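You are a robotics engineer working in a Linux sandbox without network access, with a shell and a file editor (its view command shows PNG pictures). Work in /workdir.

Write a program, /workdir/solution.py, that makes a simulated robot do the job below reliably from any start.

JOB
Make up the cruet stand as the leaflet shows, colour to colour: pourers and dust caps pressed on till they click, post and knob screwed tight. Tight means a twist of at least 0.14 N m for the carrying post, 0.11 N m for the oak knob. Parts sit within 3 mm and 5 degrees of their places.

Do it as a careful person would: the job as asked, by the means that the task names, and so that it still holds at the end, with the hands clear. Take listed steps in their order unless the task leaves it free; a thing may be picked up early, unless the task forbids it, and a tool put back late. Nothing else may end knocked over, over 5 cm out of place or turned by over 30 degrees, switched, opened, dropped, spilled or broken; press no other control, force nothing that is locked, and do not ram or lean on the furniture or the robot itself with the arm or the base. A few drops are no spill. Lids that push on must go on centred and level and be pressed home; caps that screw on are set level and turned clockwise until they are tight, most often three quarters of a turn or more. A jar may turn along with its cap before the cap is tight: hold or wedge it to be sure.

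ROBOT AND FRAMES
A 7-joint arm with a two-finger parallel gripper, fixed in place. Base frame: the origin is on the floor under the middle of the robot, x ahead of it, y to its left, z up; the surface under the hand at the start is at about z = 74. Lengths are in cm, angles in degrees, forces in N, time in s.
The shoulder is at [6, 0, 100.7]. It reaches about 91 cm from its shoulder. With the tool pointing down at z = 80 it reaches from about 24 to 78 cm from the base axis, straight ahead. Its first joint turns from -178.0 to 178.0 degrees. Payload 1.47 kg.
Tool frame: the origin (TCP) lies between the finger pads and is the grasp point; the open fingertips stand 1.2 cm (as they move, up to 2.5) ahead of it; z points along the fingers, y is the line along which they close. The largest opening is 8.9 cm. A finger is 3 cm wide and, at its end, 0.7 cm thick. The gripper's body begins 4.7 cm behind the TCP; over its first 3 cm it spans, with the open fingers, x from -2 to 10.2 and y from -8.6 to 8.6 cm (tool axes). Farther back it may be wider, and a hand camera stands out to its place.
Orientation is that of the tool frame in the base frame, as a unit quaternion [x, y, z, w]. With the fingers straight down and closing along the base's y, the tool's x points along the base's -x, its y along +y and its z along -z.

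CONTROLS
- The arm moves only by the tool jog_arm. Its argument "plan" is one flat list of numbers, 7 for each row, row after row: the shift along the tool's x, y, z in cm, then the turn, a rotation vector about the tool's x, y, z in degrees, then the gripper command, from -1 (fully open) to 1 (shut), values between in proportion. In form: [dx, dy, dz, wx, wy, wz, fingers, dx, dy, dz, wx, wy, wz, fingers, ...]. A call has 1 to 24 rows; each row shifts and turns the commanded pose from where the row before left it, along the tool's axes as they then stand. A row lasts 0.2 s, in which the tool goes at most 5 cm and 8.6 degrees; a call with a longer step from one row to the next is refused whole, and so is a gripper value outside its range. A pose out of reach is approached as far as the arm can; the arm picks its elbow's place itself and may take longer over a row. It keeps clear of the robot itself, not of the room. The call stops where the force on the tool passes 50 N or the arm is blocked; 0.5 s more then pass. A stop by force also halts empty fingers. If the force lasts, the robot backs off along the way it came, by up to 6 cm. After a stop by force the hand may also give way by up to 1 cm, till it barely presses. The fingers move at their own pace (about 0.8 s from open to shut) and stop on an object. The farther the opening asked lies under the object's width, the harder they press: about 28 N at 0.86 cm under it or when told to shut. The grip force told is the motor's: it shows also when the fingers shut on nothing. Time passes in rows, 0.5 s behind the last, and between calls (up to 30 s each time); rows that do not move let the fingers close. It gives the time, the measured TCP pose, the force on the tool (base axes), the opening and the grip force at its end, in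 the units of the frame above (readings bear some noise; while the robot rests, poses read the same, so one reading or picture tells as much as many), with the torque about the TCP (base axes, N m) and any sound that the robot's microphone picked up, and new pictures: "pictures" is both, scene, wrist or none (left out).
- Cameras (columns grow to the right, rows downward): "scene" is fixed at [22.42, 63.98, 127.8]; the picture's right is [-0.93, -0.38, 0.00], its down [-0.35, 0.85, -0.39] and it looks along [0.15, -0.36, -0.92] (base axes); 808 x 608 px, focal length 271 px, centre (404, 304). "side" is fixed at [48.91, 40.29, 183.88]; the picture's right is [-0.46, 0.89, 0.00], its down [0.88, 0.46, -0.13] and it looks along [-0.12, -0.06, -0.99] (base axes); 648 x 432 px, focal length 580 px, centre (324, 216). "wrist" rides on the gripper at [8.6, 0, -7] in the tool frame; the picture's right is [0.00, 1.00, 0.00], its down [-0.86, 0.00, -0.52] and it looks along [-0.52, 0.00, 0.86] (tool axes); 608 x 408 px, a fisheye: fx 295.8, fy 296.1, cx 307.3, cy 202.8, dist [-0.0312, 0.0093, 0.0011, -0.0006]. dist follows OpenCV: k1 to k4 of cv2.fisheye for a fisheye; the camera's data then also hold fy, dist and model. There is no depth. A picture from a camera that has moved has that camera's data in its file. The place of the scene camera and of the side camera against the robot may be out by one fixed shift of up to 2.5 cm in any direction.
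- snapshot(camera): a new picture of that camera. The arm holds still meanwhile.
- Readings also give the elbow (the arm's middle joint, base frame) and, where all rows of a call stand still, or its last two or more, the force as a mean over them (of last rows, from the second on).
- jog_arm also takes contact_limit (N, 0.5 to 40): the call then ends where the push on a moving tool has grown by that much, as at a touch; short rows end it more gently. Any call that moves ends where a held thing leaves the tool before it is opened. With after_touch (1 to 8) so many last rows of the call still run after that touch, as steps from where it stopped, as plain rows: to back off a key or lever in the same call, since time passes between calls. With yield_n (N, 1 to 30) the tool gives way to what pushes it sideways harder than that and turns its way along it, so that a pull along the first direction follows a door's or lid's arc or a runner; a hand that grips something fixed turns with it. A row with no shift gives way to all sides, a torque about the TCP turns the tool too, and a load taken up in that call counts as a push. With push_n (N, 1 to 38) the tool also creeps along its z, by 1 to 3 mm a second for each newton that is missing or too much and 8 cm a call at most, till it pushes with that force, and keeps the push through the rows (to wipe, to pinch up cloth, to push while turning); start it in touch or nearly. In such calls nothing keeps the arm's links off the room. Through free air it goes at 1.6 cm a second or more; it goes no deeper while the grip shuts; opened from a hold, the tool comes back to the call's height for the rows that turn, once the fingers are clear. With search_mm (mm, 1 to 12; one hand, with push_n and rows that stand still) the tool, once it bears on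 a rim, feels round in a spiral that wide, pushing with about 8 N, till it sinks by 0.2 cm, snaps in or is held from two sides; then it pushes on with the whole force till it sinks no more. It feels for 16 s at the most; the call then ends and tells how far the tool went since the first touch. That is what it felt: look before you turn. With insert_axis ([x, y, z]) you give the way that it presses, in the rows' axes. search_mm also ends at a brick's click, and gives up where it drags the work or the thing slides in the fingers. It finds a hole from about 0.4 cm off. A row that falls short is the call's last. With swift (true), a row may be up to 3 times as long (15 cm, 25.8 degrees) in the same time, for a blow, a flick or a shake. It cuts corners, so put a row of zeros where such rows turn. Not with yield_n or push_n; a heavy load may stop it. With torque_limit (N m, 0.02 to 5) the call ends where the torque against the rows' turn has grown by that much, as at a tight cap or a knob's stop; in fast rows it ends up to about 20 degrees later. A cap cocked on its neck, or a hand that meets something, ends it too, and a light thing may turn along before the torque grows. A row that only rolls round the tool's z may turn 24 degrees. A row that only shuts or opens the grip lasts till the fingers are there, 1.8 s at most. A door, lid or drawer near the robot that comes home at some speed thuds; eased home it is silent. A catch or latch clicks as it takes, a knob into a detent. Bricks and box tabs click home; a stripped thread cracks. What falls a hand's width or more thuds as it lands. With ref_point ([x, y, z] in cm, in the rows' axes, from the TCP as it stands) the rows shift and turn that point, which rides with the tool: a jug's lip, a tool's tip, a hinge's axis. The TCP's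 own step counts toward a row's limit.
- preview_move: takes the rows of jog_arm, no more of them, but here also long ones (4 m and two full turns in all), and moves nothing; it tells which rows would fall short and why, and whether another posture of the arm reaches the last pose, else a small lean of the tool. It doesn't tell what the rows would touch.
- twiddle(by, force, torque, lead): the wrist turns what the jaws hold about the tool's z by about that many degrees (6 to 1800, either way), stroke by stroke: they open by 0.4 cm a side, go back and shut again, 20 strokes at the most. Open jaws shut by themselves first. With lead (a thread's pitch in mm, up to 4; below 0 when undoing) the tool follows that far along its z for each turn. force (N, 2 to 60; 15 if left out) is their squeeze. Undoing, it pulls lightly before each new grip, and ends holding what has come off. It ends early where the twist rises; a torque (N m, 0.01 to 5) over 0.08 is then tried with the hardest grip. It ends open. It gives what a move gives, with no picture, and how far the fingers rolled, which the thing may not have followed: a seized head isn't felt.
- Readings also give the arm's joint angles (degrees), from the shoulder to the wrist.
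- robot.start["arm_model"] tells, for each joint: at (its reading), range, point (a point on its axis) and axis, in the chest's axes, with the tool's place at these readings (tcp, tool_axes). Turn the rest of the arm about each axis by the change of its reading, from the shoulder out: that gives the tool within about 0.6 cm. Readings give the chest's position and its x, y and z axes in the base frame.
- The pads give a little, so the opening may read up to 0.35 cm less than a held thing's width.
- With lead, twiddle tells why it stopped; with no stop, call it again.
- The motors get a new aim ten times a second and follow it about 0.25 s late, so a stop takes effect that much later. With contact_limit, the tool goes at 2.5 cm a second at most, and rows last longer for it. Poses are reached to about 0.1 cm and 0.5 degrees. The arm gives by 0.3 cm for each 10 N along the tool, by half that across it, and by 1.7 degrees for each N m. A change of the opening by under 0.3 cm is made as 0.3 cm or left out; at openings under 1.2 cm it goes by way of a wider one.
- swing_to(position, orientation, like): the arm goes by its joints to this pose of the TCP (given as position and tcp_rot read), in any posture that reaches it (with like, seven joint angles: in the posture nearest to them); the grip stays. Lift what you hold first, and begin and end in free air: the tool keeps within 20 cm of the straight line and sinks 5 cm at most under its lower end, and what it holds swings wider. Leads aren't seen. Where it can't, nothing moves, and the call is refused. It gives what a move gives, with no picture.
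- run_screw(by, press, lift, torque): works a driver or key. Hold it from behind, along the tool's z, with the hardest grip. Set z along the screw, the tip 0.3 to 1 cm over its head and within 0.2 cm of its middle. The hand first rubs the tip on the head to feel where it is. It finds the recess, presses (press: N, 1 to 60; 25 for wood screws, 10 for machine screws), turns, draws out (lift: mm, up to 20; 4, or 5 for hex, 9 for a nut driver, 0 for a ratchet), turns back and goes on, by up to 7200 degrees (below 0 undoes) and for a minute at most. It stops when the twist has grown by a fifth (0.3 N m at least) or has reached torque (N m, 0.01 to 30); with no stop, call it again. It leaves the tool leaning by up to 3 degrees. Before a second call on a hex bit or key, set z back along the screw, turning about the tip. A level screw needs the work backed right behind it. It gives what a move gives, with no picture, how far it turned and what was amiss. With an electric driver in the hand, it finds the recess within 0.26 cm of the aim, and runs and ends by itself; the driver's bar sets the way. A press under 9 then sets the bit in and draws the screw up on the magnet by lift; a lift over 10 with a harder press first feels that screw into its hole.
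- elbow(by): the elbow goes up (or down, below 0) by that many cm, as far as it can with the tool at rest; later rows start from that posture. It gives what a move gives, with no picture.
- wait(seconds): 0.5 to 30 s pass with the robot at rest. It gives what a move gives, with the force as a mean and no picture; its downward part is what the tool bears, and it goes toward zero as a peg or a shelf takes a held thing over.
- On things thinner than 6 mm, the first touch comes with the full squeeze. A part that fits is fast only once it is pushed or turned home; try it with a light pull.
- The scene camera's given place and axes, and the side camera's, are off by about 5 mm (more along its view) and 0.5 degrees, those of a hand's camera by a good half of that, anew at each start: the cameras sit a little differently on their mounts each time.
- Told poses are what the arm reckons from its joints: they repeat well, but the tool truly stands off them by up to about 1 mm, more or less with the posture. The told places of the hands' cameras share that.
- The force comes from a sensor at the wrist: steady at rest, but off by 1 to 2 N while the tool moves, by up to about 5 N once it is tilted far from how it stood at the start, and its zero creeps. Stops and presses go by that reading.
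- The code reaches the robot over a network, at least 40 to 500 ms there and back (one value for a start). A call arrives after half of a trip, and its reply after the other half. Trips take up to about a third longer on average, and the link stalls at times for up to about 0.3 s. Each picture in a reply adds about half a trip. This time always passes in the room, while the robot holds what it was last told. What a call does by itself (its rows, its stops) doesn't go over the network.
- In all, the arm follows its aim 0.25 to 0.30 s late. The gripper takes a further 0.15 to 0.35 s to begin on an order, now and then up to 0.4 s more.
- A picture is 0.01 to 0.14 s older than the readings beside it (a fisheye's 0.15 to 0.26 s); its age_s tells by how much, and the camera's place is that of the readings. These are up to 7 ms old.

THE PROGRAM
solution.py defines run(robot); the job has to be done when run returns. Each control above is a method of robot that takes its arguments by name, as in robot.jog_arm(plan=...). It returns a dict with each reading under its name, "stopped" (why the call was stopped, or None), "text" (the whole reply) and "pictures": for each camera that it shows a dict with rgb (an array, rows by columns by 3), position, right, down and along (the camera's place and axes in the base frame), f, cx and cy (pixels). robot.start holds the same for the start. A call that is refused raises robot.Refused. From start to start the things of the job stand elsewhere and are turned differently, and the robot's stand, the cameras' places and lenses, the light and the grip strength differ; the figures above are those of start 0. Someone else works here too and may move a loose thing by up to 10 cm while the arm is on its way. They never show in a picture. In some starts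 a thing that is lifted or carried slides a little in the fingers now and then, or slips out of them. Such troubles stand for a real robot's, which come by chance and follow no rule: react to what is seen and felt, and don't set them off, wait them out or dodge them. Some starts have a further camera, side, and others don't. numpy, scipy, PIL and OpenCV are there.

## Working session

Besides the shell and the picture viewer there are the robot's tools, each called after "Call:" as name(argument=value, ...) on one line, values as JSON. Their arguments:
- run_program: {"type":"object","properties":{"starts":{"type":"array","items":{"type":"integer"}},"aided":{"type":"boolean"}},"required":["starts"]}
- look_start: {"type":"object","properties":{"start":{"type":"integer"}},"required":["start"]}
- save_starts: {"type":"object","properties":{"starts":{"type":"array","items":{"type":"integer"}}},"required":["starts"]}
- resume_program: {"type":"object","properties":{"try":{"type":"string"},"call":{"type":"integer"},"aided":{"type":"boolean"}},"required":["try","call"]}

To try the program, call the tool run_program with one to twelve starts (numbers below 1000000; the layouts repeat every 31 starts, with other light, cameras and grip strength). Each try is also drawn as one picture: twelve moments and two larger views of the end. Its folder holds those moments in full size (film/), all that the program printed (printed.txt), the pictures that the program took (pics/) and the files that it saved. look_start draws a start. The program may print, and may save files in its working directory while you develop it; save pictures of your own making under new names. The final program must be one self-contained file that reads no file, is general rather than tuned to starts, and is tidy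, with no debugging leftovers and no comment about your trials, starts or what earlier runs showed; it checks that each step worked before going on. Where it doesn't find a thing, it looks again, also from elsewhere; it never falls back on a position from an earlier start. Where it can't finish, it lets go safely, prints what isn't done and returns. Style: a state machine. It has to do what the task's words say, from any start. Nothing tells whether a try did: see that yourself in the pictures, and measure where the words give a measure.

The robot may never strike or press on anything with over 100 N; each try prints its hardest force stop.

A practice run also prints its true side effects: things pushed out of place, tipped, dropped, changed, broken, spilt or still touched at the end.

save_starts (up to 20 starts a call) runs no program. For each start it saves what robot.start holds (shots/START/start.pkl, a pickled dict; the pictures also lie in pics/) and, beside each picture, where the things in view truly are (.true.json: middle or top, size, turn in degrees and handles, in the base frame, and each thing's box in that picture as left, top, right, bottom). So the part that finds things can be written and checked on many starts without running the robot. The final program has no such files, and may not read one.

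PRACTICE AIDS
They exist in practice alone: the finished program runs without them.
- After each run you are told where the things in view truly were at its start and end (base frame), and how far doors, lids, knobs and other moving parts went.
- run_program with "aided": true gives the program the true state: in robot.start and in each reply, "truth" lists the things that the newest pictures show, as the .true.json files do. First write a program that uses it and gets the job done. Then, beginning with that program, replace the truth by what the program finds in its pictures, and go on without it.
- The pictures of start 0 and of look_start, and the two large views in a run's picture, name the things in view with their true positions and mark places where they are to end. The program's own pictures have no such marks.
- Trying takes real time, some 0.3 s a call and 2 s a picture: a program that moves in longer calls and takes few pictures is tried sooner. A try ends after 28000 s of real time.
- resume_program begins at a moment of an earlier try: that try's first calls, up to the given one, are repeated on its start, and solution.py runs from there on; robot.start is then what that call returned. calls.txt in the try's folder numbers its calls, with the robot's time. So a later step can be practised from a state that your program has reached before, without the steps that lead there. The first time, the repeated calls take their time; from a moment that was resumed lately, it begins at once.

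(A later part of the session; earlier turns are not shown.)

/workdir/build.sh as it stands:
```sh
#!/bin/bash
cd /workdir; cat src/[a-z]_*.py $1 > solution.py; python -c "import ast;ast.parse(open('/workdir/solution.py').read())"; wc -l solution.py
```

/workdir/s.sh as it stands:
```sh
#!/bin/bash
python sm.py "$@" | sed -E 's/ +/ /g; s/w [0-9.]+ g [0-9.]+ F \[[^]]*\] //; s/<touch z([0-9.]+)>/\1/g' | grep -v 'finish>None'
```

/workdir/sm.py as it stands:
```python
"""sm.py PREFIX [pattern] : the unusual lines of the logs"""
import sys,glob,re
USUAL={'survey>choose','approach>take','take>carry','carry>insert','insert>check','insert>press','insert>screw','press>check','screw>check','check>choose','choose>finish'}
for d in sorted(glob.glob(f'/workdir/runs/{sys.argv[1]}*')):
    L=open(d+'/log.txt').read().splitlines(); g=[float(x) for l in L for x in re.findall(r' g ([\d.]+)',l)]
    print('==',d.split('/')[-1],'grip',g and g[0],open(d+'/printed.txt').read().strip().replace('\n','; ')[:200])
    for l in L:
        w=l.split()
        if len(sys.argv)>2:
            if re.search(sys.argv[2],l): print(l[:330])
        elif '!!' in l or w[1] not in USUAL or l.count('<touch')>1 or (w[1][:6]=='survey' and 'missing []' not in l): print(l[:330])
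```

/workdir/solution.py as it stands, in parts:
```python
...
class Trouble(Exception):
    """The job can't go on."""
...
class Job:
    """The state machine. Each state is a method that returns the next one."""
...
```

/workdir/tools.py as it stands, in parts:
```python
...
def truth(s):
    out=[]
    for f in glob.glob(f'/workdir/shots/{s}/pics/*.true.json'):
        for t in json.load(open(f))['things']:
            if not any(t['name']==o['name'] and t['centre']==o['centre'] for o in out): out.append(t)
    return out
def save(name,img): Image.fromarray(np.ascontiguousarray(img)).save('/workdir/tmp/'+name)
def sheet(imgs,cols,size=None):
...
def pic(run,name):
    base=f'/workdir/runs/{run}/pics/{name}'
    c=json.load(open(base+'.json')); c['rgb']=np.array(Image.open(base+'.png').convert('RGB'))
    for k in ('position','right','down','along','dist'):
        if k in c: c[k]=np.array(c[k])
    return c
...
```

```bash
cd /workdir && ./s.sh 041 | grep -v "insert>\|press>check\|carry>insert" | cut -c1-200; echo; grep -h "insert>screw knob" runs/04[01]_*/log.txt | awk '{n=gsub(/<touch/,""); printf "%d ",n}'
```

```text
== 041_start83 grip 27.0 
t259.2 carry cruet (blue) EXC !! Slipped() [-2.2 43.71 91.8 -0.17 0.09] [0.1, 0.3, -0.9] 0.0 <!! stopped in row 5: the held thing left the tool; the commanded pose is now the measured one [-2.2, 43.71
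t263.8 slipped>inspect cruet (blue) q3 108 n4 cpu0 foot [-2.18 43.6 74. ] err [-8.32 -0.5 0. ] tilt 0 !!
t282.7 inspect>choose cruet (blue) q3 38 n6 cpu0 foot [-10.51 43.12 74. ] err [ 0.01 -0.02 0. ] tilt 0
t359.1 take>inspect collar (green) q3 -7 n4 cpu0 
t374.0 inspect>choose collar (green) q3 -1 n4 cpu1 foot [36.78 42.26 74. ] err [ 0.02 0.04 -0.05] tilt 0
== 041_start84 grip 28.6 
== 041_start85 grip 27.9 
== 041_start86 grip 28.0 
== 041_start87 grip 27.7 
== 041_start88 grip 27.9 
== 041_start89 grip 28.1 
== 041_start90 grip 25.5 
t676.5 approach>approach cap (red) q3 -14 n1 cpu0 pitch 0 twist 0 cost 2.5 foot [ 60.27 -38.78 74. ] err [-1.57 -2.52 0. ] tilt 0 !!
t678.8 approach>approach cap (red) q3 -14 n1 cpu0 pitch 0 twist -10 cost 2.5 foot [ 58.52 -41.34 74. ] err [0.18 0.04 0. ] tilt 0
== 041_start91 grip 27.2 
== 041_start92 grip 27.6 
t335.1 check>inspect cruet (blue) q3 -6 n2 cpu0 err [-0.12 0.03 -0. ] tilt 0 <sits [0. 0. 0.] [0.] !!>
t346.4 inspect>choose cruet (blue) q3 10 n2 cpu0 foot [44.72 55.97 75.2 ] err [-0.12 0.03 -0. ] tilt 0 <sits [-0.09 0.07 -0.02] [0.63 0.52]>
t709.7 carry cap (red) EXC !! Slipped() [54.26 31.51 88.54 -0.1 3.92] [0.1, -0.3, -0.8] 0.0 <!! stopped in row 6: the held thing left the tool; the commanded pose is now the measured one [54.26, 31.51
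t715.5 slipped>inspect cap (red) q3 7 n4 cpu0 foot [54.37 31.56 74. ] err [ 0.13 -4.66 0. ] tilt 0 !!
t731.7 inspect>choose cap (red) q3 -14 n4 cpu1 foot [54.49 26.97 74. ] err [ 0.01 -0.07 0. ] tilt 0
== 041_start93 grip 28.3 
t337.2 carry collar (red) EXC !! Slipped() [39.62 26.55 88.9 9.7 0.3 ] [0.3, -0.2, 0.1] 0.0 <!! stopped in row 10: the held thing left the tool; the commanded pose is now the measured one [39.62, 26.5
t342.0 slipped>inspect collar (red) q3 -6 n4 cpu0 foot [39.62 26.52 74. ] err [ 2.48 -3.92 -0.05] tilt 0 !!
t356.7 inspect>choose collar (red) q3 2 n4 cpu1 foot [42.2 22.52 74. ] err [-0.1 0.08 -0.05] tilt 0
t611.1 take>inspect cap (yellow) q3 4 n7 cpu0 
t625.6 inspect>choose cap (yellow) q3 25 n4 cpu1 foot [39.44 7.35 74. ] err [-0.04 0.15 0. ] tilt 0
== 041_start94 grip 27.5 

1 2 1 2 1 9 1 1 2 2 4 2 1 1 1 1 1 2 2 2 1 1 2 1 
```

```bash
cd /workdir && ./build.sh && grep -c "open(\|pickle\|truth" solution.py; md5sum solution.py; cp solution.py tmp/final_v1.py
```

```text
1685 solution.py
0
d262f021da3c4be9f642f2580d227434  solution.py
```

Call:
run_program(starts=[95,96,97,98,99,100,101,102,103,104,105,106])

```text
start 95: the program ran to its end; ended at 882 s after 286 calls; force stops 0; side effects: none; picture: runs/042_start95/film.png
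truly, at the start (base frame, cm): marble cruet base middle [12.3, 57.7, 76.1], turned -2.0 degrees; olive oil cruet middle [-16.2, 43.9, 80.9], turned -164.0 degrees; cork drip collar middle [36.2, 71.2, 74.5], turned 93.0 degrees; sunflower oil cruet middle [-5.1, 41.1, 80.9], turned 86.0 degrees; cork drip collar middle [33.3, 42.3, 74.5], turned -130.0 degrees; wine vinegar cruet middle [-10.9, 57.4, 80.9], turned 149.0 degrees; cork drip collar middle [43.7, 46.2, 74.5], turned 81.0 degrees; rice vinegar cruet middle [-3.6, 52.4, 80.9], turned 90.0 degrees; cork drip collar middle [41.5, 54.0, 74.5], turned 20.0 degrees; carrying post middle [45.3, 62.6, 84.7], turned -88.0 degrees; green pourer middle [31.0, 62.2, 79.0], turned 2.0 degrees; green dust cap middle [22.7, 43.6, 74.9], turned 111.0 degrees; yellow pourer middle [40.0, 62.5, 79.0], turned 2.0 degrees; yellow dust cap middle [32.3, 35.9, 74.9], turned 164.0 degrees; red pourer middle [26.5, 62.1, 79.0], turned 2.0 degrees; red dust cap middle [53.2, 60.4, 74.9], turned 119.0 degrees
truly, at the end (base frame, cm): marble cruet base middle [12.3, 57.7, 76.1], turned -2.0 degrees; olive oil cruet middle [7.7, 62.7, 82.1], turned 168.0 degrees; cork drip collar middle [7.5, 53.3, 86.9], turned 114.0 degrees; sunflower oil cruet middle [17.2, 62.3, 82.1], turned 54.0 degrees; cork drip collar middle [16.8, 52.8, 86.9], turned -108.0 degrees; wine vinegar cruet middle [7.4, 53.3, 82.1], turned 121.0 degrees; cork drip collar middle [17.2, 62.3, 86.9], turned 100.0 degrees; rice vinegar cruet middle [16.8, 52.8, 82.1], turned 68.0 degrees; cork drip collar middle [7.6, 62.7, 86.9], turned 63.0 degrees; carrying post middle [12.3, 57.7, 87.0], turned -63.0 degrees; green pourer middle [7.7, 62.7, 90.8],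 turned 71.0 degrees; green dust cap middle [7.7, 62.7, 93.9], turned 131.0 degrees; yellow pourer middle [17.2, 62.3, 90.8], turned 11.0 degrees; yellow dust cap middle [17.2, 62.3, 93.9], turned -171.0 degrees; red pourer middle [7.4, 53.3, 90.8], turned 47.0 degrees; red dust cap middle [7.4, 53.3, 93.9], turned 165.0 degrees

start 96: the program ran to its end; ended at 869 s after 275 calls; force stops 0; side effects: none; picture: runs/042_start96/film.png
truly, at the start (base frame, cm): marble cruet base middle [48.0, 9.5, 76.1], turned 4.0 degrees; olive oil cruet middle [60.5, 34.2, 80.9], turned -12.0 degrees; cork drip collar middle [39.0, -35.1, 74.5], turned -92.0 degrees; sunflower oil cruet middle [42.0, 42.7, 80.9], turned -164.0 degrees; cork drip collar middle [64.1, 2.3, 74.5], turned 21.0 degrees; wine vinegar cruet middle [33.5, 22.8, 80.9], turned 140.0 degrees; cork drip collar middle [47.8, -5.0, 74.5], turned -75.0 degrees; rice vinegar cruet middle [28.9, 35.6, 80.9], turned 175.0 degrees; cork drip collar middle [31.9, -26.0, 74.5], turned -179.0 degrees; carrying post middle [57.5, -27.3, 84.7], turned 180.0 degrees; green pourer middle [57.5, -13.0, 79.0], turned -90.0 degrees; green dust cap middle [39.5, -8.9, 74.9], turned -5.0 degrees; yellow pourer middle [57.5, -22.0, 79.0], turned -90.0 degrees; yellow dust cap middle [69.9, -14.4, 74.9], turned -22.0 degrees; red pourer middle [57.5, -8.5, 79.0], turned -90.0 degrees; red dust cap middle [35.4, 5.1, 74.9], turned -8.0 degrees
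truly, at the end (base frame, cm): marble cruet base middle [48.0, 9.5, 76.1], turned 4.0 degrees; olive oil cruet middle [42.9, 13.9, 82.1], turned -44.0 degrees; cork drip collar middle [43.0, 13.9, 86.9], turned -44.0 degrees; sunflower oil cruet middle [52.3, 14.5, 82.1], turned 163.0 degrees; cork drip collar middle [52.9, 5.3, 86.9], turned 45.0 degrees; wine vinegar cruet middle [43.6, 4.5, 82.1], turned 107.0 degrees; cork drip collar middle [43.6, 4.6, 86.9], turned -10.0 degrees; rice vinegar cruet middle [53.0, 5.3, 82.1], turned 104.0 degrees; cork drip collar middle [52.3, 14.5, 86.9], turned -107.0 degrees; carrying post middle [48.0, 9.5, 87.0], turned -145.0 degrees; green pourer middle [42.9, 13.9, 90.8], turned -86.0 degrees; green dust cap middle [42.9, 13.9, 93.9], turned 21.0 degrees; yellow pourer middle [52.3, 14.5, 90.8], turned -10.0 degrees; yellow dust cap middle [52.3, 14.5, 93.9], turned 97.0 degrees; red pourer middle [43.6, 4.5, 90.8], turned -14.0 degrees; red dust cap middle [43.6, 4.5, 93.9], turned -62.0 degrees

start 97: the program ran to its end; ended at 892 s after 281 calls; force stops 0; side effects: none; picture: runs/042_start97/film.png
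truly, at the start (base frame, cm): marble cruet base middle [34.8, 40.7, 76.1], turned -134.0 degrees; olive oil cruet middle [8.2, 55.4, 80.9], turned 37.0 degrees; cork drip collar middle [36.9, 23.2, 74.5], turned -52.0 degrees; sunflower oil cruet middle [12.7, 42.2, 80.9], turned 54.0 degrees; cork drip collar middle [43.7, 9.1, 74.5], turned -57.0 degrees; wine vinegar cruet middle [23.5, 59.4, 80.9], turned 101.0 degrees; cork drip collar middle [53.4, 6.8, 74.5], turned 55.0 degrees; rice vinegar cruet middle [18.6, 48.3, 80.9], turned 158.0 degrees; cork drip collar middle [58.3, 23.1, 74.5], turned -141.0 degrees; carrying post middle [70.6, 25.9, 84.7], turned -126.0 degrees; green pourer middle [59.0, 34.3, 79.0], turned -36.0 degrees; green dust cap middle [44.1, 24.0, 74.9], turned 96.0 degrees; yellow pourer middle [66.3, 29.0, 79.0], turned -36.0 degrees; yellow dust cap middle [78.3, 23.3, 74.9], turned -145.0 degrees; red pourer middle [55.3, 36.9, 79.0], turned -36.0 degrees; red dust cap middle [21.3, 31.6, 74.9], turned 11.0 degrees
truly, at the end (base frame, cm): marble cruet base middle [34.8, 40.7, 76.1], turned -134.0 degrees; olive oil cruet middle [41.5, 40.8, 82.1], turned -21.0 degrees; cork drip collar middle [28.2, 40.7, 86.9], turned 13.0 degrees; sunflower oil cruet middle [34.8, 34.0, 82.1], turned 22.0 degrees; cork drip collar middle [34.8, 33.9, 86.9], turned -10.0 degrees; wine vinegar cruet middle [34.7, 47.5, 82.1], turned 86.0 degrees; cork drip collar middle [41.5, 40.8, 86.9], turned 76.0 degrees; rice vinegar cruet middle [28.2, 40.8, 82.1], turned 124.0 degrees; cork drip collar middle [34.6, 47.4, 86.9], turned -76.0 degrees; carrying post middle [34.8, 40.7, 87.0], turned -93.0 degrees; green pourer middle [41.5, 40.8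, 90.8], turned 0.0 degrees; green dust cap middle [41.5, 40.8, 93.9], turned 104.0 degrees; yellow pourer middle [34.8, 34.0, 90.8], turned 28.0 degrees; yellow dust cap middle [34.8, 34.0, 93.9], turned -113.0 degrees; red pourer middle [34.7, 47.5, 90.8], turned -14.0 degrees; red dust cap middle [34.7, 47.5, 93.9], turned 6.0 degrees

start 98: the program ran to its end; ended at 275 s after 101 calls; force stops 0; side effects: none; picture: runs/042_start98/film.png
truly, at the start (base frame, cm): marble cruet base middle [1.8, 49.6, 76.1], turned -171.0 degrees; olive oil cruet middle [-16.9, 55.7, 80.9], turned -25.0 degrees; cork drip collar middle [19.7, 37.8, 74.5], turned 94.0 degrees; sunflower oil cruet middle [-5.1, 33.0, 80.9], turned 5.0 degrees; cork drip collar middle [12.9, 31.0, 74.5], turned 143.0 degrees; wine vinegar cruet middle [-26.0, 48.7, 80.9], turned -152.0 degrees; cork drip collar middle [41.8, 35.1, 74.5], turned -155.0 degrees; rice vinegar cruet middle [3.1, 29.8, 80.9], turned -85.0 degrees; cork drip collar middle [54.4, 49.6, 74.5], turned 96.0 degrees; carrying post middle [35.9, 46.1, 84.7], turned -113.0 degrees; green pourer middle [22.8, 51.8, 79.0], turned -23.0 degrees; green dust cap middle [32.8, 61.1, 74.9], turned -143.0 degrees; yellow pourer middle [31.1, 48.2, 79.0], turned -23.0 degrees; yellow dust cap middle [34.3, 32.1, 74.9], turned -135.0 degrees; red pourer middle [18.7, 53.6, 79.0], turned -23.0 degrees; red dust cap middle [42.8, 42.5, 74.9], turned -179.0 degrees
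truly, at the end (base frame, cm): marble cruet base middle [1.8, 49.6, 76.1], turned -171.0 degrees; olive oil cruet middle [-16.9, 55.7, 80.9], turned -25.0 degrees; cork drip collar middle [19.7, 37.8, 74.5], turned 94.0 degrees; sunflower oil cruet middle [-5.1, 33.0, 80.9], turned 5.0 degrees; cork drip collar middle [12.9, 31.0, 74.5], turned 143.0 degrees; wine vinegar cruet middle [-26.0, 48.7, 80.9], turned -152.0 degrees; cork drip collar middle [41.8, 35.1, 74.5], turned -155.0 degrees; rice vinegar cruet middle [3.1, 29.8, 80.9], turned -85.0 degrees; cork drip collar middle [54.4, 49.6, 74.5], turned 96.0 degrees; carrying post middle [33.8, 51.5, 77.4], turned -67.0 degrees; green pourer middle [22.8, 51.8, 79.0], turned -23.0 degrees; green dust cap middle [32.8, 61.1, 74.9], turned -143.0 degrees; yellow pourer middle [31.0, 48.1, 79.0], turned -18.0 degrees; yellow dust cap middle [34.3, 32.1, 74.9], turned -135.0 degrees; red pourer middle [18.7, 53.6, 79.0], turned -24.0 degrees; red dust cap middle [42.8, 42.5, 74.9], turned -179.0 degrees
Stopping: post: too many goes to grip it
Not done: post
Not done: cruet (blue)
Not done: cruet (red)
Not done: cruet (yellow)
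Not done: cruet (green)
Not done: collar (blue)
Not done: collar (red)
Not done: collar (yellow)
Not done: collar (green)
Not done: pourer (blue)
Not done: pourer (red)
Not done: pourer (yellow)
Not done: pourer (green)
Not done: cap (blue)
Not done: cap (red)
Not done: cap (yellow)
Not done: cap (green)
Not done: knob

start 99: the program ran to its end; ended at 974 s after 284 calls; force stops 0; side effects: none; picture: runs/042_start99/film.png
truly, at the start (base frame, cm): marble cruet base middle [4.0, 44.7, 76.1], turned -81.0 degrees; olive oil cruet middle [-35.2, 55.5, 80.9], turned -106.0 degrees; cork drip collar middle [26.1, 29.5, 74.5], turned -179.0 degrees; sunflower oil cruet middle [-14.8, 59.6, 80.9], turned -13.0 degrees; cork drip collar middle [33.2, 36.4, 74.5], turned -112.0 degrees; wine vinegar cruet middle [-11.1, 41.8, 80.9], turned 51.0 degrees; cork drip collar middle [52.6, 57.6, 74.5], turned 126.0 degrees; rice vinegar cruet middle [-15.5, 29.2, 80.9], turned 47.0 degrees; cork drip collar middle [42.6, 43.7, 74.5], turned -122.0 degrees; carrying post middle [44.6, 56.6, 84.7], turned -92.0 degrees; green pourer middle [30.3, 57.1, 79.0], turned -2.0 degrees; green dust cap middle [50.0, 32.8, 74.9], turned 84.0 degrees; yellow pourer middle [39.3, 56.8, 79.0], turned -2.0 degrees; yellow dust cap middle [3.3, 31.8, 74.9], turned -62.0 degrees; red pourer middle [25.8, 57.3, 79.0], turned -2.0 degrees; red dust cap middle [22.2, 34.0, 74.9], turned 92.0 degrees
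truly, at the end (base frame, cm): marble cruet base middle [4.0, 44.7, 76.1], turned -81.0 degrees; olive oil cruet middle [7.8, 50.0, 82.1], turned -164.0 degrees; cork drip collar middle [-1.4, 48.7, 86.9], turned -136.0 degrees; sunflower oil cruet middle [9.3, 40.8, 82.1], turned -36.0 degrees; cork drip collar middle [0.0, 39.4, 86.9], turned -75.0 degrees; wine vinegar cruet middle [-1.4, 48.6, 82.1], turned 38.0 degrees; cork drip collar middle [7.8, 50.0, 86.9], turned -68.0 degrees; rice vinegar cruet middle [0.0, 39.4, 82.1], turned -90.0 degrees; cork drip collar middle [9.2, 40.8, 86.9], turned -88.0 degrees; carrying post middle [4.0, 44.7, 87.0], turned -66.0 degrees; green pourer middle [7.8, 50.0, 90.8], turned 58.0 degrees; green dust cap middle [7.8, 50.0, 93.9], turned 136.0 degrees; yellow pourer middle [9.3, 40.8, 90.8], turned 24.0 degrees; yellow dust cap middle [9.3, 40.8, 93.9], turned -68.0 degrees; red pourer middle [-1.4, 48.6, 90.8], turned 27.0 degrees; red dust cap middle [-1.4, 48.6, 93.9], turned 126.0 degrees

start 100: the program ran to its end; ended at 897 s after 286 calls; force stops 0; side effects: none; picture: runs/042_start100/film.png
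truly, at the start (base frame, cm): marble cruet base middle [54.3, 12.8, 76.1], turned -5.0 degrees; olive oil cruet middle [39.5, 28.7, 80.9], turned 76.0 degrees; cork drip collar middle [45.3, -24.0, 74.5], turned -39.0 degrees; sunflower oil cruet middle [55.9, -5.4, 80.9], turned -178.0 degrees; cork drip collar middle [32.1, -27.6, 74.5], turned 105.0 degrees; wine vinegar cruet middle [35.1, 9.3, 80.9], turned 113.0 degrees; cork drip collar middle [42.5, -7.4, 74.5], turned -6.0 degrees; rice vinegar cruet middle [59.8, 32.3, 80.9], turned 168.0 degrees; cork drip collar middle [46.5, -38.0, 74.5], turned 121.0 degrees; carrying post middle [64.8, -39.3, 84.7], turned -167.0 degrees; green pourer middle [61.5, -25.4, 79.0], turned -77.0 degrees; green dust cap middle [40.8, -34.4, 74.9], turned -32.0 degrees; yellow pourer middle [63.6, -34.2, 79.0], turned -77.0 degrees; yellow dust cap middle [32.7, -42.6, 74.9], turned 43.0 degrees; red pourer middle [60.5, -21.0, 79.0], turned -77.0 degrees; red dust cap middle [29.0, -46.0, 74.9], turned -20.0 degrees
truly, at the end (base frame, cm): marble cruet base middle [54.3, 12.8, 76.1], turned -5.0 degrees; olive oil cruet middle [50.0, 17.9, 82.1], turned 27.0 degrees; cork drip collar middle [49.1, 8.4, 86.9], turned -8.0 degrees; sunflower oil cruet middle [59.4, 17.1, 82.1], turned -154.0 degrees; cork drip collar middle [59.5, 17.2, 86.9], turned 169.0 degrees; wine vinegar cruet middle [49.2, 8.4, 82.1], turned 96.0 degrees; cork drip collar middle [58.7, 7.7, 86.9], turned -16.0 degrees; rice vinegar cruet middle [58.6, 7.6, 82.1], turned 115.0 degrees; cork drip collar middle [50.0, 17.9, 86.9], turned 156.0 degrees; carrying post middle [54.3, 12.8, 87.0], turned -118.0 degrees; green pourer middle [50.0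, 17.9, 90.8], turned -70.0 degrees; green dust cap middle [50.0, 17.9, 93.9], turned 16.0 degrees; yellow pourer middle [59.4, 17.1, 90.8], turned -9.0 degrees; yellow dust cap middle [59.4, 17.1, 93.9], turned 120.0 degrees; red pourer middle [49.2, 8.4, 90.8], turned -15.0 degrees; red dust cap middle [49.2, 8.4, 93.9], turned 116.0 degrees

start 101: the program ran to its end; ended at 951 s after 297 calls; force stops 0; side effects: none; picture: runs/042_start101/film.png
truly, at the start (base frame, cm): marble cruet base middle [12.0, 49.0, 76.1], turned 0.0 degrees; olive oil cruet middle [-10.0, 49.2, 80.9], turned 10.0 degrees; cork drip collar middle [34.6, 40.9, 74.5], turned -88.0 degrees; sunflower oil cruet middle [14.6, 64.5, 80.9], turned 146.0 degrees; cork drip collar middle [44.5, 33.8, 74.5], turned 64.0 degrees; wine vinegar cruet middle [-3.2, 62.9, 80.9], turned -12.0 degrees; cork drip collar middle [18.6, 33.6, 74.5], turned 165.0 degrees; rice vinegar cruet middle [-15.7, 60.6, 80.9], turned -96.0 degrees; cork drip collar middle [48.0, 40.9, 74.5], turned 17.0 degrees; carrying post middle [46.4, 63.1, 84.7], turned -87.0 degrees; green pourer middle [32.1, 62.3, 79.0], turned 3.0 degrees; green dust cap middle [13.2, 28.4, 74.9], turned 126.0 degrees; yellow pourer middle [41.1, 62.8, 79.0], turned 3.0 degrees; yellow dust cap middle [21.4, 28.2, 74.9], turned 127.0 degrees; red pourer middle [27.6, 62.0, 79.0], turned 3.0 degrees; red dust cap middle [31.7, 36.1, 74.9], turned 163.0 degrees
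truly, at the end (base frame, cm): marble cruet base middle [12.0, 49.0, 76.1], turned 0.0 degrees; olive oil cruet middle [7.3, 53.8, 82.1], turned -10.0 degrees; cork drip collar middle [16.8, 44.3, 86.9], turned -67.0 degrees; sunflower oil cruet middle [16.8, 53.7, 82.1], turned 143.0 degrees; cork drip collar middle [16.7, 53.7, 86.9], turned 101.0 degrees; wine vinegar cruet middle [7.3, 44.4, 82.1], turned -33.0 degrees; cork drip collar middle [7.3, 44.4, 86.9], turned -176.0 degrees; rice vinegar cruet middle [16.8, 44.4, 82.1], turned -130.0 degrees; cork drip collar middle [7.3, 53.7, 86.9], turned 63.0 degrees; carrying post middle [12.0, 49.0, 87.0], turned -61.0 degrees; green pourer middle [7.3, 53.8, 90.8], turned 74.0 degrees; green dust cap middle [7.3, 53.8, 93.9], turned 149.0 degrees; yellow pourer middle [16.8, 53.7, 90.8], turned 11.0 degrees; yellow dust cap middle [16.8, 53.7, 93.9], turned 145.0 degrees; red pourer middle [7.3, 44.4, 90.8], turned 50.0 degrees; red dust cap middle [7.3, 44.4, 93.9], turned -163.0 degrees

start 102: the program ran to its end; ended at 1009 s after 303 calls; force stops 0; side effects: none; picture: runs/042_start102/film.png
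truly, at the start (base frame, cm): marble cruet base middle [1.8, 54.2, 76.1], turned 8.0 degrees; olive oil cruet middle [-24.8, 59.5, 80.9], turned 141.0 degrees; cork drip collar middle [37.8, 48.3, 74.5], turned -118.0 degrees; sunflower oil cruet middle [-36.7, 41.8, 80.9], turned -116.0 degrees; cork drip collar middle [45.3, 44.6, 74.5], turned 86.0 degrees; wine vinegar cruet middle [-12.7, 43.3, 80.9], turned 90.0 degrees; cork drip collar middle [2.4, 33.5, 74.5], turned -2.0 degrees; rice vinegar cruet middle [-11.7, 36.1, 80.9], turned 155.0 degrees; cork drip collar middle [12.1, 30.1, 74.5], turned 143.0 degrees; carrying post middle [36.0, 59.6, 84.7], turned -92.0 degrees; green pourer middle [21.7, 60.1, 79.0], turned -2.0 degrees; green dust cap middle [50.0, 45.4, 74.9], turned -55.0 degrees; yellow pourer middle [30.7, 59.8, 79.0], turned -2.0 degrees; yellow dust cap middle [12.8, 39.2, 74.9], turned 31.0 degrees; red pourer middle [17.2, 60.3, 79.0], turned -2.0 degrees; red dust cap middle [14.3, 43.2, 74.9], turned 68.0 degrees
truly, at the end (base frame, cm): marble cruet base middle [1.8, 54.2, 76.1], turned 8.0 degrees; olive oil cruet middle [-3.6, 58.2, 82.1], turned 123.0 degrees; cork drip collar middle [5.7, 59.6, 86.9], turned -95.0 degrees; sunflower oil cruet middle [5.8, 59.6, 82.1], turned -172.0 degrees; cork drip collar middle [-3.5, 58.2, 86.9], turned 176.0 degrees; wine vinegar cruet middle [-2.1, 48.9, 82.1], turned 66.0 degrees; cork drip collar middle [-2.1, 48.9, 86.9], turned 1.0 degrees; rice vinegar cruet middle [7.3, 50.2, 82.1], turned 127.0 degrees; cork drip collar middle [7.3, 50.1, 86.9], turned 154.0 degrees; carrying post middle [1.8, 54.2, 87.0], turned -63.0 degrees; green pourer middle [-3.6, 58.2, 90.8],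 turned 82.0 degrees; green dust cap middle [-3.6, 58.2, 93.9], turned -2.0 degrees; yellow pourer middle [5.8, 59.6, 90.8], turned 50.0 degrees; yellow dust cap middle [5.8, 59.6, 93.9], turned 52.0 degrees; red pourer middle [-2.1, 48.9, 90.8], turned 57.0 degrees; red dust cap middle [-2.1, 48.9, 93.9], turned 79.0 degrees

start 103: the program ran to its end; ended at 962 s after 329 calls; force stops 0; side effects: none; picture: runs/042_start103/film.png
truly, at the start (base frame, cm): marble cruet base middle [38.8, 43.6, 76.1], turned 41.0 degrees; olive oil cruet middle [31.0, 75.9, 80.9], turned 137.0 degrees; cork drip collar middle [30.0, 29.3, 74.5], turned 84.0 degrees; sunflower oil cruet middle [2.4, 53.9, 80.9], turned 115.0 degrees; cork drip collar middle [50.4, 16.0, 74.5], turned -155.0 degrees; wine vinegar cruet middle [19.9, 60.3, 80.9], turned 103.0 degrees; cork drip collar middle [34.2, 17.9, 74.5], turned 142.0 degrees; rice vinegar cruet middle [31.8, 64.7, 80.9], turned -37.0 degrees; cork drip collar middle [64.1, 9.7, 74.5], turned 73.0 degrees; carrying post middle [68.1, 22.3, 84.7], turned -145.0 degrees; green pourer middle [59.8, 33.9, 79.0], turned -55.0 degrees; green dust cap middle [41.6, 6.8, 74.9], turned -24.0 degrees; yellow pourer middle [65.0, 26.6, 79.0], turned -55.0 degrees; yellow dust cap middle [20.9, 49.7, 74.9], turned 163.0 degrees; red pourer middle [57.2, 37.6, 79.0], turned -55.0 degrees; red dust cap middle [45.6, 21.9, 74.9], turned -99.0 degrees
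truly, at the end (base frame, cm): marble cruet base middle [38.8, 43.6, 76.1], turned 41.0 degrees; olive oil cruet middle [32.2, 44.0, 82.1], turned 109.0 degrees; cork drip collar middle [45.3, 43.3, 86.9], turned 100.0 degrees; sunflower oil cruet middle [39.2, 50.3, 82.1], turned 77.0 degrees; cork drip collar middle [39.2, 50.3, 86.9], turned -106.0 degrees; wine vinegar cruet middle [38.3, 37.0, 82.1], turned 75.0 degrees; cork drip collar middle [38.3, 37.0, 86.9], turned 158.0 degrees; rice vinegar cruet middle [45.4, 43.3, 82.1], turned -98.0 degrees; cork drip collar middle [32.1, 44.0, 86.9], turned 103.0 degrees; carrying post middle [38.8, 43.6, 87.0], turned -104.0 degrees; green pourer middle [32.2, 44.0, 90.8], turned -59.0 degrees; green dust cap middle [32.2, 44.0, 93.9], turned 19.0 degrees; yellow pourer middle [39.2, 50.3, 90.8], turned 27.0 degrees; yellow dust cap middle [39.2, 50.3, 93.9], turned 146.0 degrees; red pourer middle [38.3, 37.0, 90.8], turned -32.0 degrees; red dust cap middle [38.3, 37.0, 93.9], turned -79.0 degrees

start 104: the program ran to its end; ended at 903 s after 273 calls; force stops 0; side effects: none; picture: runs/042_start104/film.png
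truly, at the start (base frame, cm): marble cruet base middle [41.8, 10.5, 76.1], turned -94.0 degrees; olive oil cruet middle [37.8, 32.8, 80.9], turned 122.0 degrees; cork drip collar middle [31.5, -10.3, 74.5], turned -147.0 degrees; sunflower oil cruet middle [58.9, 11.8, 80.9], turned 59.0 degrees; cork drip collar middle [38.9, -40.2, 74.5], turned 72.0 degrees; wine vinegar cruet middle [63.7, 31.0, 80.9], turned -105.0 degrees; cork drip collar middle [52.3, -26.6, 74.5], turned 94.0 degrees; rice vinegar cruet middle [29.7, 32.7, 80.9], turned -101.0 degrees; cork drip collar middle [34.7, -19.6, 74.5], turned 101.0 degrees; carrying post middle [65.1, -27.3, 84.7], turned -172.0 degrees; green pourer middle [63.0, -13.1, 79.0], turned -82.0 degrees; green dust cap middle [47.6, -40.5, 74.9], turned 16.0 degrees; yellow pourer middle [64.3, -22.0, 79.0], turned -82.0 degrees; yellow dust cap middle [47.2, -5.8, 74.9], turned 127.0 degrees; red pourer middle [62.4, -8.7, 79.0], turned -82.0 degrees; red dust cap middle [52.7, -5.8, 74.9], turned -158.0 degrees
truly, at the end (base frame, cm): marble cruet base middle [41.8, 10.5, 76.1], turned -94.0 degrees; olive oil cruet middle [46.9, 15.0, 82.1], turned 96.0 degrees; cork drip collar middle [36.7, 6.3, 86.9], turned -124.0 degrees; sunflower oil cruet middle [46.2, 5.6, 82.1], turned 24.0 degrees; cork drip collar middle [46.8, 14.9, 86.9], turned 143.0 degrees; wine vinegar cruet middle [37.6, 15.6, 82.1], turned -148.0 degrees; cork drip collar middle [46.2, 5.6, 86.9], turned 103.0 degrees; rice vinegar cruet middle [36.8, 6.3, 82.1], turned -154.0 degrees; cork drip collar middle [37.6, 15.6, 86.9], turned 161.0 degrees; carrying post middle [41.8, 10.5, 87.0], turned -131.0 degrees; green pourer middle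 [46.9, 15.0, 90.8], turned -9.0 degrees; green dust cap middle [46.9, 15.0, 93.9], turned 81.0 degrees; yellow pourer middle [46.2, 5.6, 90.8], turned -73.0 degrees; yellow dust cap middle [46.2, 5.6, 93.9], turned 134.0 degrees; red pourer middle [37.6, 15.6, 90.8], turned -88.0 degrees; red dust cap middle [37.6, 15.6, 93.9], turned -154.0 degrees

start 105: the program ran to its end; ended at 1035 s after 333 calls; force stops 0; side effects: none; picture: runs/042_start105/film.png
truly, at the start (base frame, cm): marble cruet base middle [50.6, 36.4, 76.1], turned -76.0 degrees; olive oil cruet middle [38.3, 52.9, 80.9], turned 99.0 degrees; cork drip collar middle [39.5, -7.1, 74.5], turned -100.0 degrees; sunflower oil cruet middle [57.2, 66.1, 80.9], turned 106.0 degrees; cork drip collar middle [30.8, 24.0, 74.5], turned 45.0 degrees; wine vinegar cruet middle [32.9, 62.4, 80.9], turned 126.0 degrees; cork drip collar middle [31.1, 10.8, 74.5], turned -86.0 degrees; rice vinegar cruet middle [35.1, 41.0, 80.9], turned 170.0 degrees; cork drip collar middle [72.7, 2.0, 74.5], turned 178.0 degrees; carrying post middle [54.3, -1.0, 84.7], turned 164.0 degrees; green pourer middle [58.2, 12.7, 79.0], turned -106.0 degrees; green dust cap middle [48.4, 19.4, 74.9], turned 57.0 degrees; yellow pourer middle [55.7, 4.1, 79.0], turned -106.0 degrees; yellow dust cap middle [37.0, 27.8, 74.9], turned 4.0 degrees; red pourer middle [59.4, 17.1, 79.0], turned -106.0 degrees; red dust cap middle [39.0, 10.1, 74.9], turned 92.0 degrees
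truly, at the end (base frame, cm): marble cruet base middle [50.6, 36.4, 76.1], turned -76.0 degrees; olive oil cruet middle [54.1, 42.1, 82.1], turned 82.0 degrees; cork drip collar middle [54.2, 42.1, 86.9], turned -47.0 degrees; sunflower oil cruet middle [56.3, 33.0, 82.1], turned 127.0 degrees; cork drip collar middle [47.1, 30.8, 86.9], turned 18.0 degrees; wine vinegar cruet middle [45.0, 39.9, 82.1], turned 65.0 degrees; cork drip collar middle [45.0, 40.0, 86.9], turned -101.0 degrees; rice vinegar cruet middle [47.2, 30.7, 82.1], turned 142.0 degrees; cork drip collar middle [56.4, 33.1, 86.9], turned 179.0 degrees; carrying post middle [50.6, 36.4, 87.0], turned -164.0 degrees; green pourer middle [54.1, 42.1, 90.8], turned -77.0 degrees; green dust cap middle [54.1, 42.1, 93.9], turned 73.0 degrees; yellow pourer middle [56.3, 33.0, 90.8], turned -108.0 degrees; yellow dust cap middle [56.3, 33.0, 93.9], turned -64.0 degrees; red pourer middle [45.0, 39.9, 90.8], turned -118.0 degrees; red dust cap middle [45.0, 39.9, 93.9], turned 90.0 degrees

start 106: the program ran to its end; ended at 915 s after 301 calls; force stops 0; side effects: none; picture: runs/042_start106/film.png
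truly, at the start (base frame, cm): marble cruet base middle [4.1, 60.8, 76.1], turned -5.0 degrees; olive oil cruet middle [-16.2, 59.7, 80.9], turned -32.0 degrees; cork drip collar middle [23.7, 33.1, 74.5], turned 107.0 degrees; sunflower oil cruet middle [11.9, 41.4, 80.9], turned 135.0 degrees; cork drip collar middle [26.4, 46.4, 74.5], turned -172.0 degrees; wine vinegar cruet middle [-11.8, 48.7, 80.9], turned 87.0 degrees; cork drip collar middle [28.8, 55.0, 74.5], turned 73.0 degrees; rice vinegar cruet middle [-23.3, 45.4, 80.9], turned 19.0 degrees; cork drip collar middle [35.1, 41.7, 74.5], turned -154.0 degrees; carrying post middle [37.3, 62.5, 84.7], turned -90.0 degrees; green pourer middle [23.0, 62.5, 79.0], turned 0.0 degrees; green dust cap middle [-5.0, 48.4, 74.9], turned -63.0 degrees; yellow pourer middle [32.0, 62.5, 79.0], turned 0.0 degrees; yellow dust cap middle [19.7, 49.0, 74.9], turned 175.0 degrees; red pourer middle [18.5, 62.5, 79.0], turned 0.0 degrees; red dust cap middle [28.7, 69.2, 74.9], turned -86.0 degrees
truly, at the end (base frame, cm): marble cruet base middle [4.1, 60.8, 76.1], turned -5.0 degrees; olive oil cruet middle [-0.1, 66.0, 82.1], turned -47.0 degrees; cork drip collar middle [-0.1, 66.0, 86.9], turned 140.0 degrees; sunflower oil cruet middle [9.2, 65.1, 82.1], turned 121.0 degrees; cork drip collar middle [-1.1, 56.6, 86.9], turned -141.0 degrees; wine vinegar cruet middle [-1.1, 56.6, 82.1], turned 54.0 degrees; cork drip collar middle [8.4, 55.9, 86.9], turned 103.0 degrees; rice vinegar cruet middle [8.4, 55.8, 82.1], turned -15.0 degrees; cork drip collar middle [9.2, 65.1, 86.9], turned -132.0 degrees; carrying post middle [4.1, 60.8, 87.0], turned -67.0 degrees; green pourer middle [-0.1, 66.0, 90.8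], turned 70.0 degrees; green dust cap middle [-0.1, 66.0, 93.9], turned -71.0 degrees; yellow pourer middle [9.2, 65.1, 90.8], turned 49.0 degrees; yellow dust cap middle [9.2, 65.1, 93.9], turned -172.0 degrees; red pourer middle [-1.1, 56.6, 90.8], turned 18.0 degrees; red dust cap middle [-1.1, 56.6, 93.9], turned -81.0 degrees
```

```bash
cd /workdir && head -60 runs/042_start98/calls.txt | awk '{printf "%s; ",$0}'; ls runs/042_start98/pics | grep -c png; ls runs/042_start98/pics | grep png | head -30 | tr '\n' ' '; sed -n 1,30p tools.py
```

```text
1 1.7 s jog_arm; 2 4.8 s jog_arm; 3 5.9 s swing_to; 4 8.1 s jog_arm; 5 10.6 s jog_arm; 6 12.7 s jog_arm; 7 15.4 s jog_arm; 8 17.9 s jog_arm; 9 20.2 s jog_arm; 10 31.0 s jog_arm; 11 32.4 s jog_arm; 12 36.0 s jog_arm; 13 39.6 s jog_arm; 14 43.3 s jog_arm; 15 53.1 s jog_arm; 16 54.8 s swing_to; 17 57.6 s jog_arm; 18 61.6 s jog_arm; 19 63.2 s jog_arm; 20 65.0 s jog_arm; 21 66.3 s jog_arm; 22 67.7 s jog_arm; 23 70.8 s jog_arm; 24 73.5 s jog_arm; 25 75.1 s jog_arm; 26 77.0 s jog_arm; 27 81.2 s jog_arm; 28 85.0 s jog_arm; 29 88.4 s jog_arm; 30 92.2 s jog_arm; 31 93.8 s jog_arm; 32 95.6 s jog_arm; 33 97.6 s jog_arm; 34 101.0 s jog_arm; 35 104.9 s jog_arm; 36 108.4 s jog_arm; 37 112.4 s jog_arm; 38 113.9 s jog_arm; 39 115.7 s jog_arm; 40 117.7 s jog_arm; 41 121.0 s jog_arm; 42 124.8 s jog_arm; 43 128.7 s jog_arm; 44 132.4 s jog_arm; 45 134.0 s jog_arm; 46 135.7 s jog_arm; 47 137.7 s jog_arm; 48 139.7 s jog_arm; 49 141.3 s swing_to; 50 144.5 s jog_arm; 51 148.3 s jog_arm; 52 151.3 s jog_arm; 53 155.0 s jog_arm; 54 156.2 s jog_arm; 55 157.3 s jog_arm; 56 158.5 s jog_arm; 57 160.1 s jog_arm; 58 161.7 s jog_arm; 59 163.6 s jog_arm; 60 167.5 s jog_arm; 42
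000_scene.png 000_side.png 000_wrist.png 005_wrist.png 006_wrist.png 007_wrist.png 009_wrist.png 010_wrist.png 012_wrist.png 015_wrist.png 016_wrist.png 018_wrist.png 019_wrist.png 024_wrist.png 036_wrist.png 037_wrist.png 039_wrist.png 046_wrist.png 047_wrist.png 049_wrist.png 056_wrist.png 057_wrist.png 058_wrist.png 065_wrist.png 069_wrist.png 070_wrist.png 080_wrist.png 081_wrist.png 083_wrist.png 089_wrist.png import pickle, json, glob, numpy as np, cv2
from PIL import Image
def load(s):
    return pickle.load(open(f'/workdir/shots/{s}/start.pkl','rb'))
def truth(s):
    out=[]
    for f in glob.glob(f'/workdir/shots/{s}/pics/*.true.json'):
        for t in json.load(open(f))['things']:
            if not any(t['name']==o['name'] and t['centre']==o['centre'] for o in out): out.append(t)
    return out
def save(name,img): Image.fromarray(np.ascontiguousarray(img)).save('/workdir/tmp/'+name)
def sheet(imgs,cols,size=None):
    if size is None: size=(max(i.shape[1] for i in imgs),max(i.shape[0] for i in imgs))
    rows=(len(imgs)+cols-1)//cols
    S=np.zeros((rows*size[1],cols*size[0],3),np.uint8)
    for k,i in enumerate(imgs):
        f=min(size[0]/i.shape[1],size[1]/i.shape[0])
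        j=cv2.resize(i,(int(i.shape[1]*f),int(i.shape[0]*f)),interpolation=cv2.INTER_AREA if f<1 else cv2.INTER_CUBIC)
        S[(k//cols)*size[1]:(k//cols)*size[1]+j.shape[0],(k%cols)*size[0]:(k%cols)*size[0]+j.shape[1]]=j
    return S
def proj(cam,P):
    P=np.asarray(P,float); d=P-np.asarray(cam['position'])
    x=d@np.asarray(cam['right']); y=d@np.asarray(cam['down']); z=d@np.asarray(cam['along'])
    if cam.get('model')=='fisheye':
        r=np.hypot(x,y); th=np.arctan2(r,z); k=cam['dist']
        td=th*(1+k[0]*th**2+k[1]*th**4+k[2]*th**6+k[3]*th**8); s=td/np.maximum(r,1e-9)
        return np.stack([cam['cx']+cam['f']*x*s,cam['cy']+cam['fy']*y*s],-1)
    z=np.where(z>1e-3,z,1e-3)
    return np.stack([cam['cx']+cam['f']*x/z,cam['cy']+cam['f']*y/z],-1)
def ortho(cam,c,ang,w,h,res,z=74):
```

View /workdir/runs/042_start98/film.png

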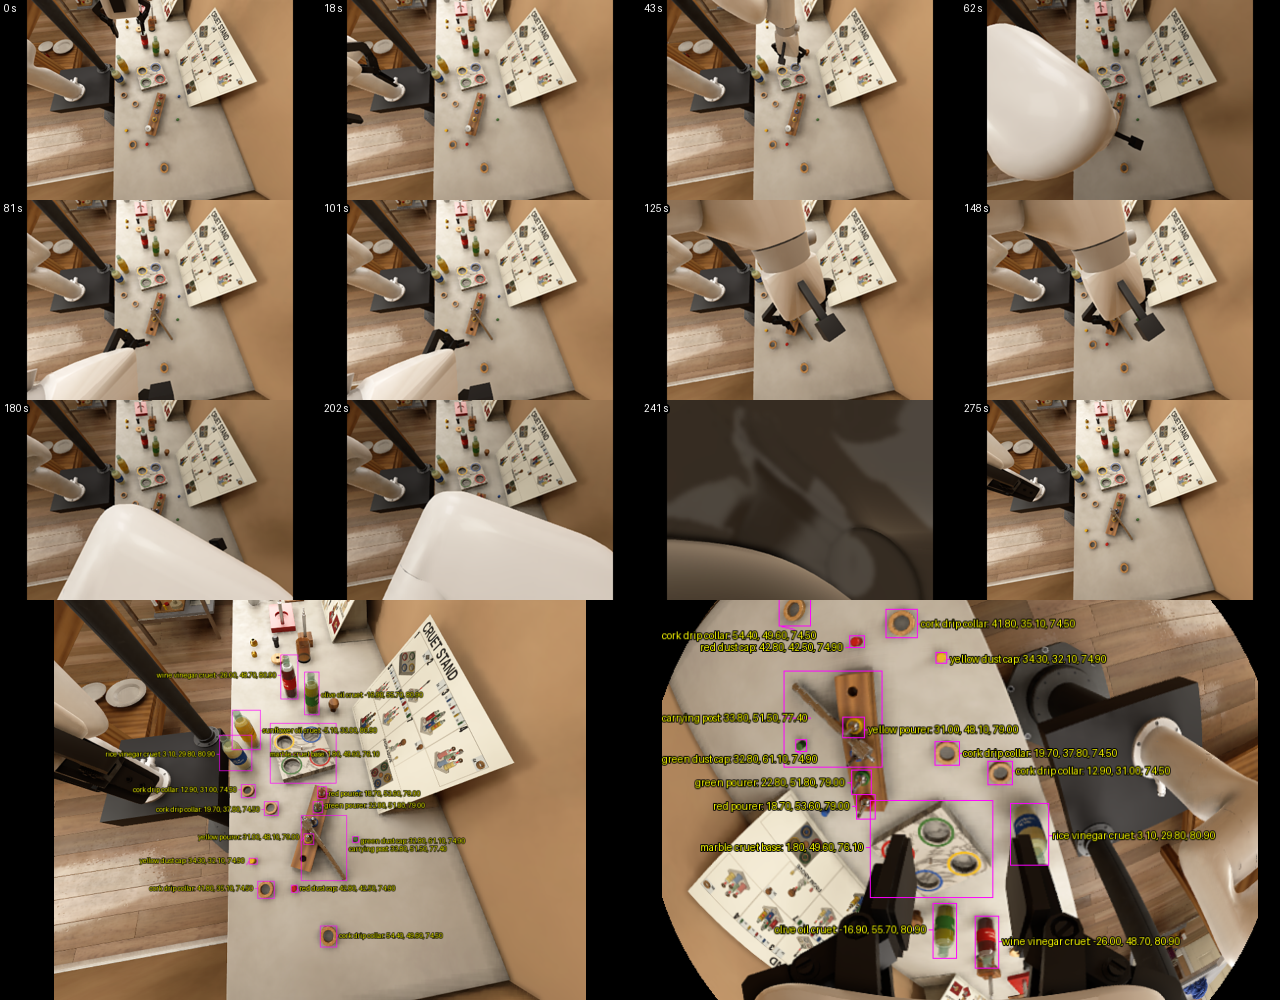

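```bash
cd /workdir && ./p - <<'E'
from dev import *
r='042_start98'
ims=[pic(r,n)['rgb'] for n in ('024_wrist','036_wrist','037_wrist','039_wrist')]
save('a.png',sheet(ims,2))
print([t for t in truth(5) if 'post' in t['name']])
E
./build.sh "dbg.py"; cat >> solution.py <<'E'
_sl=Job.inspect
def _i(self): raise Trouble('enough')
_i.__name__='inspect'; Job.inspect=_i; Job.insert=_i
E
```

```text
[{'name': 'carrying post', 'centre': [35.9, 46.1, 84.7], 'size': [2.4, 2.4, 20.4], 'yaw': -113.0, 'tilt': 0, 'foot_top_z': [74.5, 94.9], 'box': [324, 166, 357, 271]}]
1770 solution.py
```

View /workdir/tmp/a.png

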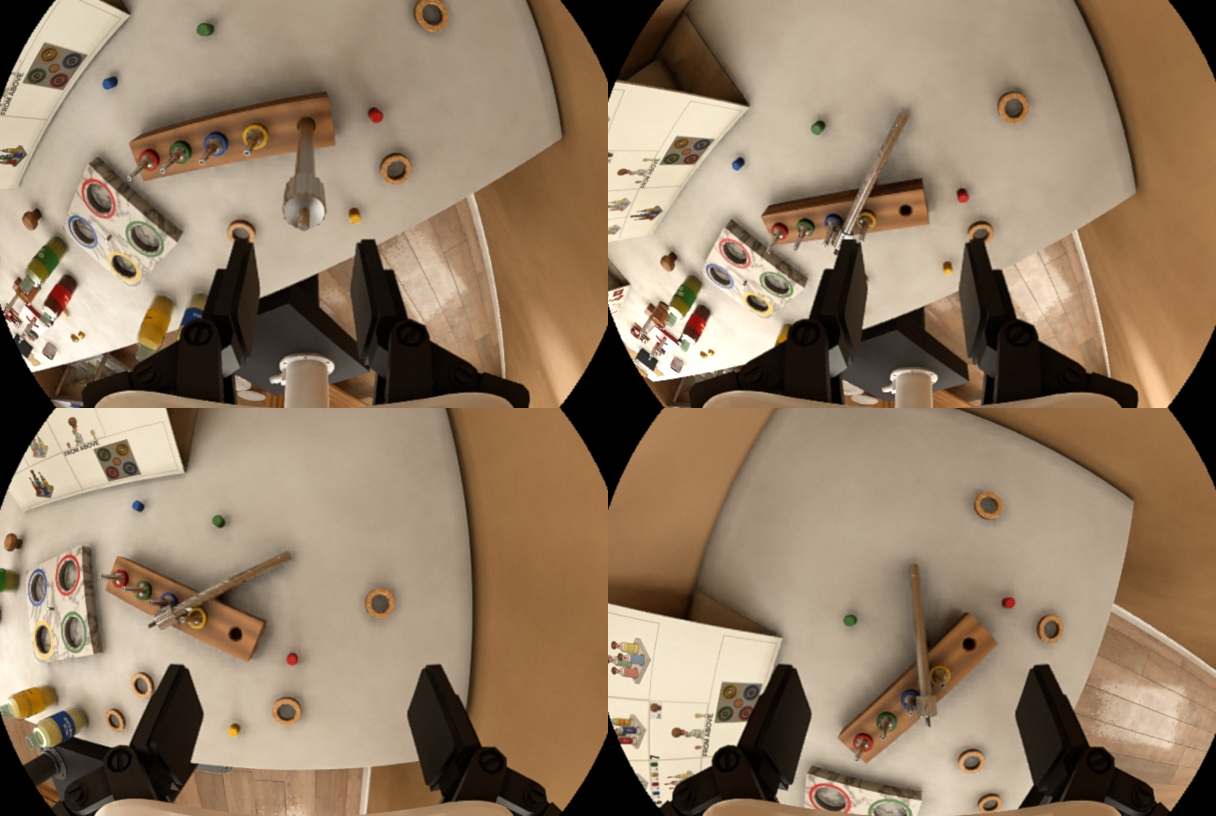

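Call:
run_program(starts=[98], aided=true)

```text
start 98: the program ran to its end; ended at 92 s after 28 calls; force stops 0; side effects: none; picture: runs/043_start98/film.png
truly, at the start (base frame, cm): marble cruet base middle [1.8, 49.6, 76.1], turned -171.0 degrees; olive oil cruet middle [-16.9, 55.7, 80.9], turned -25.0 degrees; cork drip collar middle [19.7, 37.8, 74.5], turned 94.0 degrees; sunflower oil cruet middle [-5.1, 33.0, 80.9], turned 5.0 degrees; cork drip collar middle [12.9, 31.0, 74.5], turned 143.0 degrees; wine vinegar cruet middle [-26.0, 48.7, 80.9], turned -152.0 degrees; cork drip collar middle [41.8, 35.1, 74.5], turned -155.0 degrees; rice vinegar cruet middle [3.1, 29.8, 80.9], turned -85.0 degrees; cork drip collar middle [54.4, 49.6, 74.5], turned 96.0 degrees; carrying post middle [35.9, 46.1, 84.7], turned -113.0 degrees; green pourer middle [22.8, 51.8, 79.0], turned -23.0 degrees; green dust cap middle [32.8, 61.1, 74.9], turned -143.0 degrees; yellow pourer middle [31.1, 48.2, 79.0], turned -23.0 degrees; yellow dust cap middle [34.3, 32.1, 74.9], turned -135.0 degrees; red pourer middle [18.7, 53.6, 79.0], turned -23.0 degrees; red dust cap middle [42.8, 42.5, 74.9], turned -179.0 degrees
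truly, at the end (base frame, cm): marble cruet base middle [1.8, 49.6, 76.1], turned -171.0 degrees; olive oil cruet middle [-16.9, 55.7, 80.9], turned -25.0 degrees; cork drip collar middle [19.7, 37.8, 74.5], turned 94.0 degrees; sunflower oil cruet middle [-5.1, 33.0, 80.9], turned 5.0 degrees; cork drip collar middle [12.9, 31.0, 74.5], turned 143.0 degrees; wine vinegar cruet middle [-26.0, 48.7, 80.9], turned -152.0 degrees; cork drip collar middle [41.8, 35.1, 74.5], turned -155.0 degrees; rice vinegar cruet middle [3.1, 29.8, 80.9], turned -85.0 degrees; cork drip collar middle [54.4, 49.6, 74.5], turned 96.0 degrees; carrying post middle [43.7, 55.4, 84.2], turned -114.0 degrees; green pourer middle [22.8, 51.8, 79.0], turned -23.0 degrees; green dust cap middle [32.8, 61.1, 74.9], turned -143.0 degrees; yellow pourer middle [31.1, 48.2, 79.0], turned -23.0 degrees; yellow dust cap middle [34.3, 32.1, 74.9], turned -135.0 degrees; red pourer middle [18.7, 53.6, 79.0], turned -23.0 degrees; red dust cap middle [42.8, 42.5, 74.9], turned -179.0 degrees
Stopping: enough
Not done: post
Not done: cruet (blue)
Not done: cruet (red)
Not done: cruet (yellow)
Not done: cruet (green)
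Not done: collar (blue)
Not done: collar (red)
Not done: collar (yellow)
Not done: collar (green)
Not done: pourer (blue)
Not done: pourer (red)
Not done: pourer (yellow)
Not done: pourer (green)
Not done: cap (blue)
Not done: cap (red)
Not done: cap (yellow)
Not done: cap (green)
Not done: knob
```

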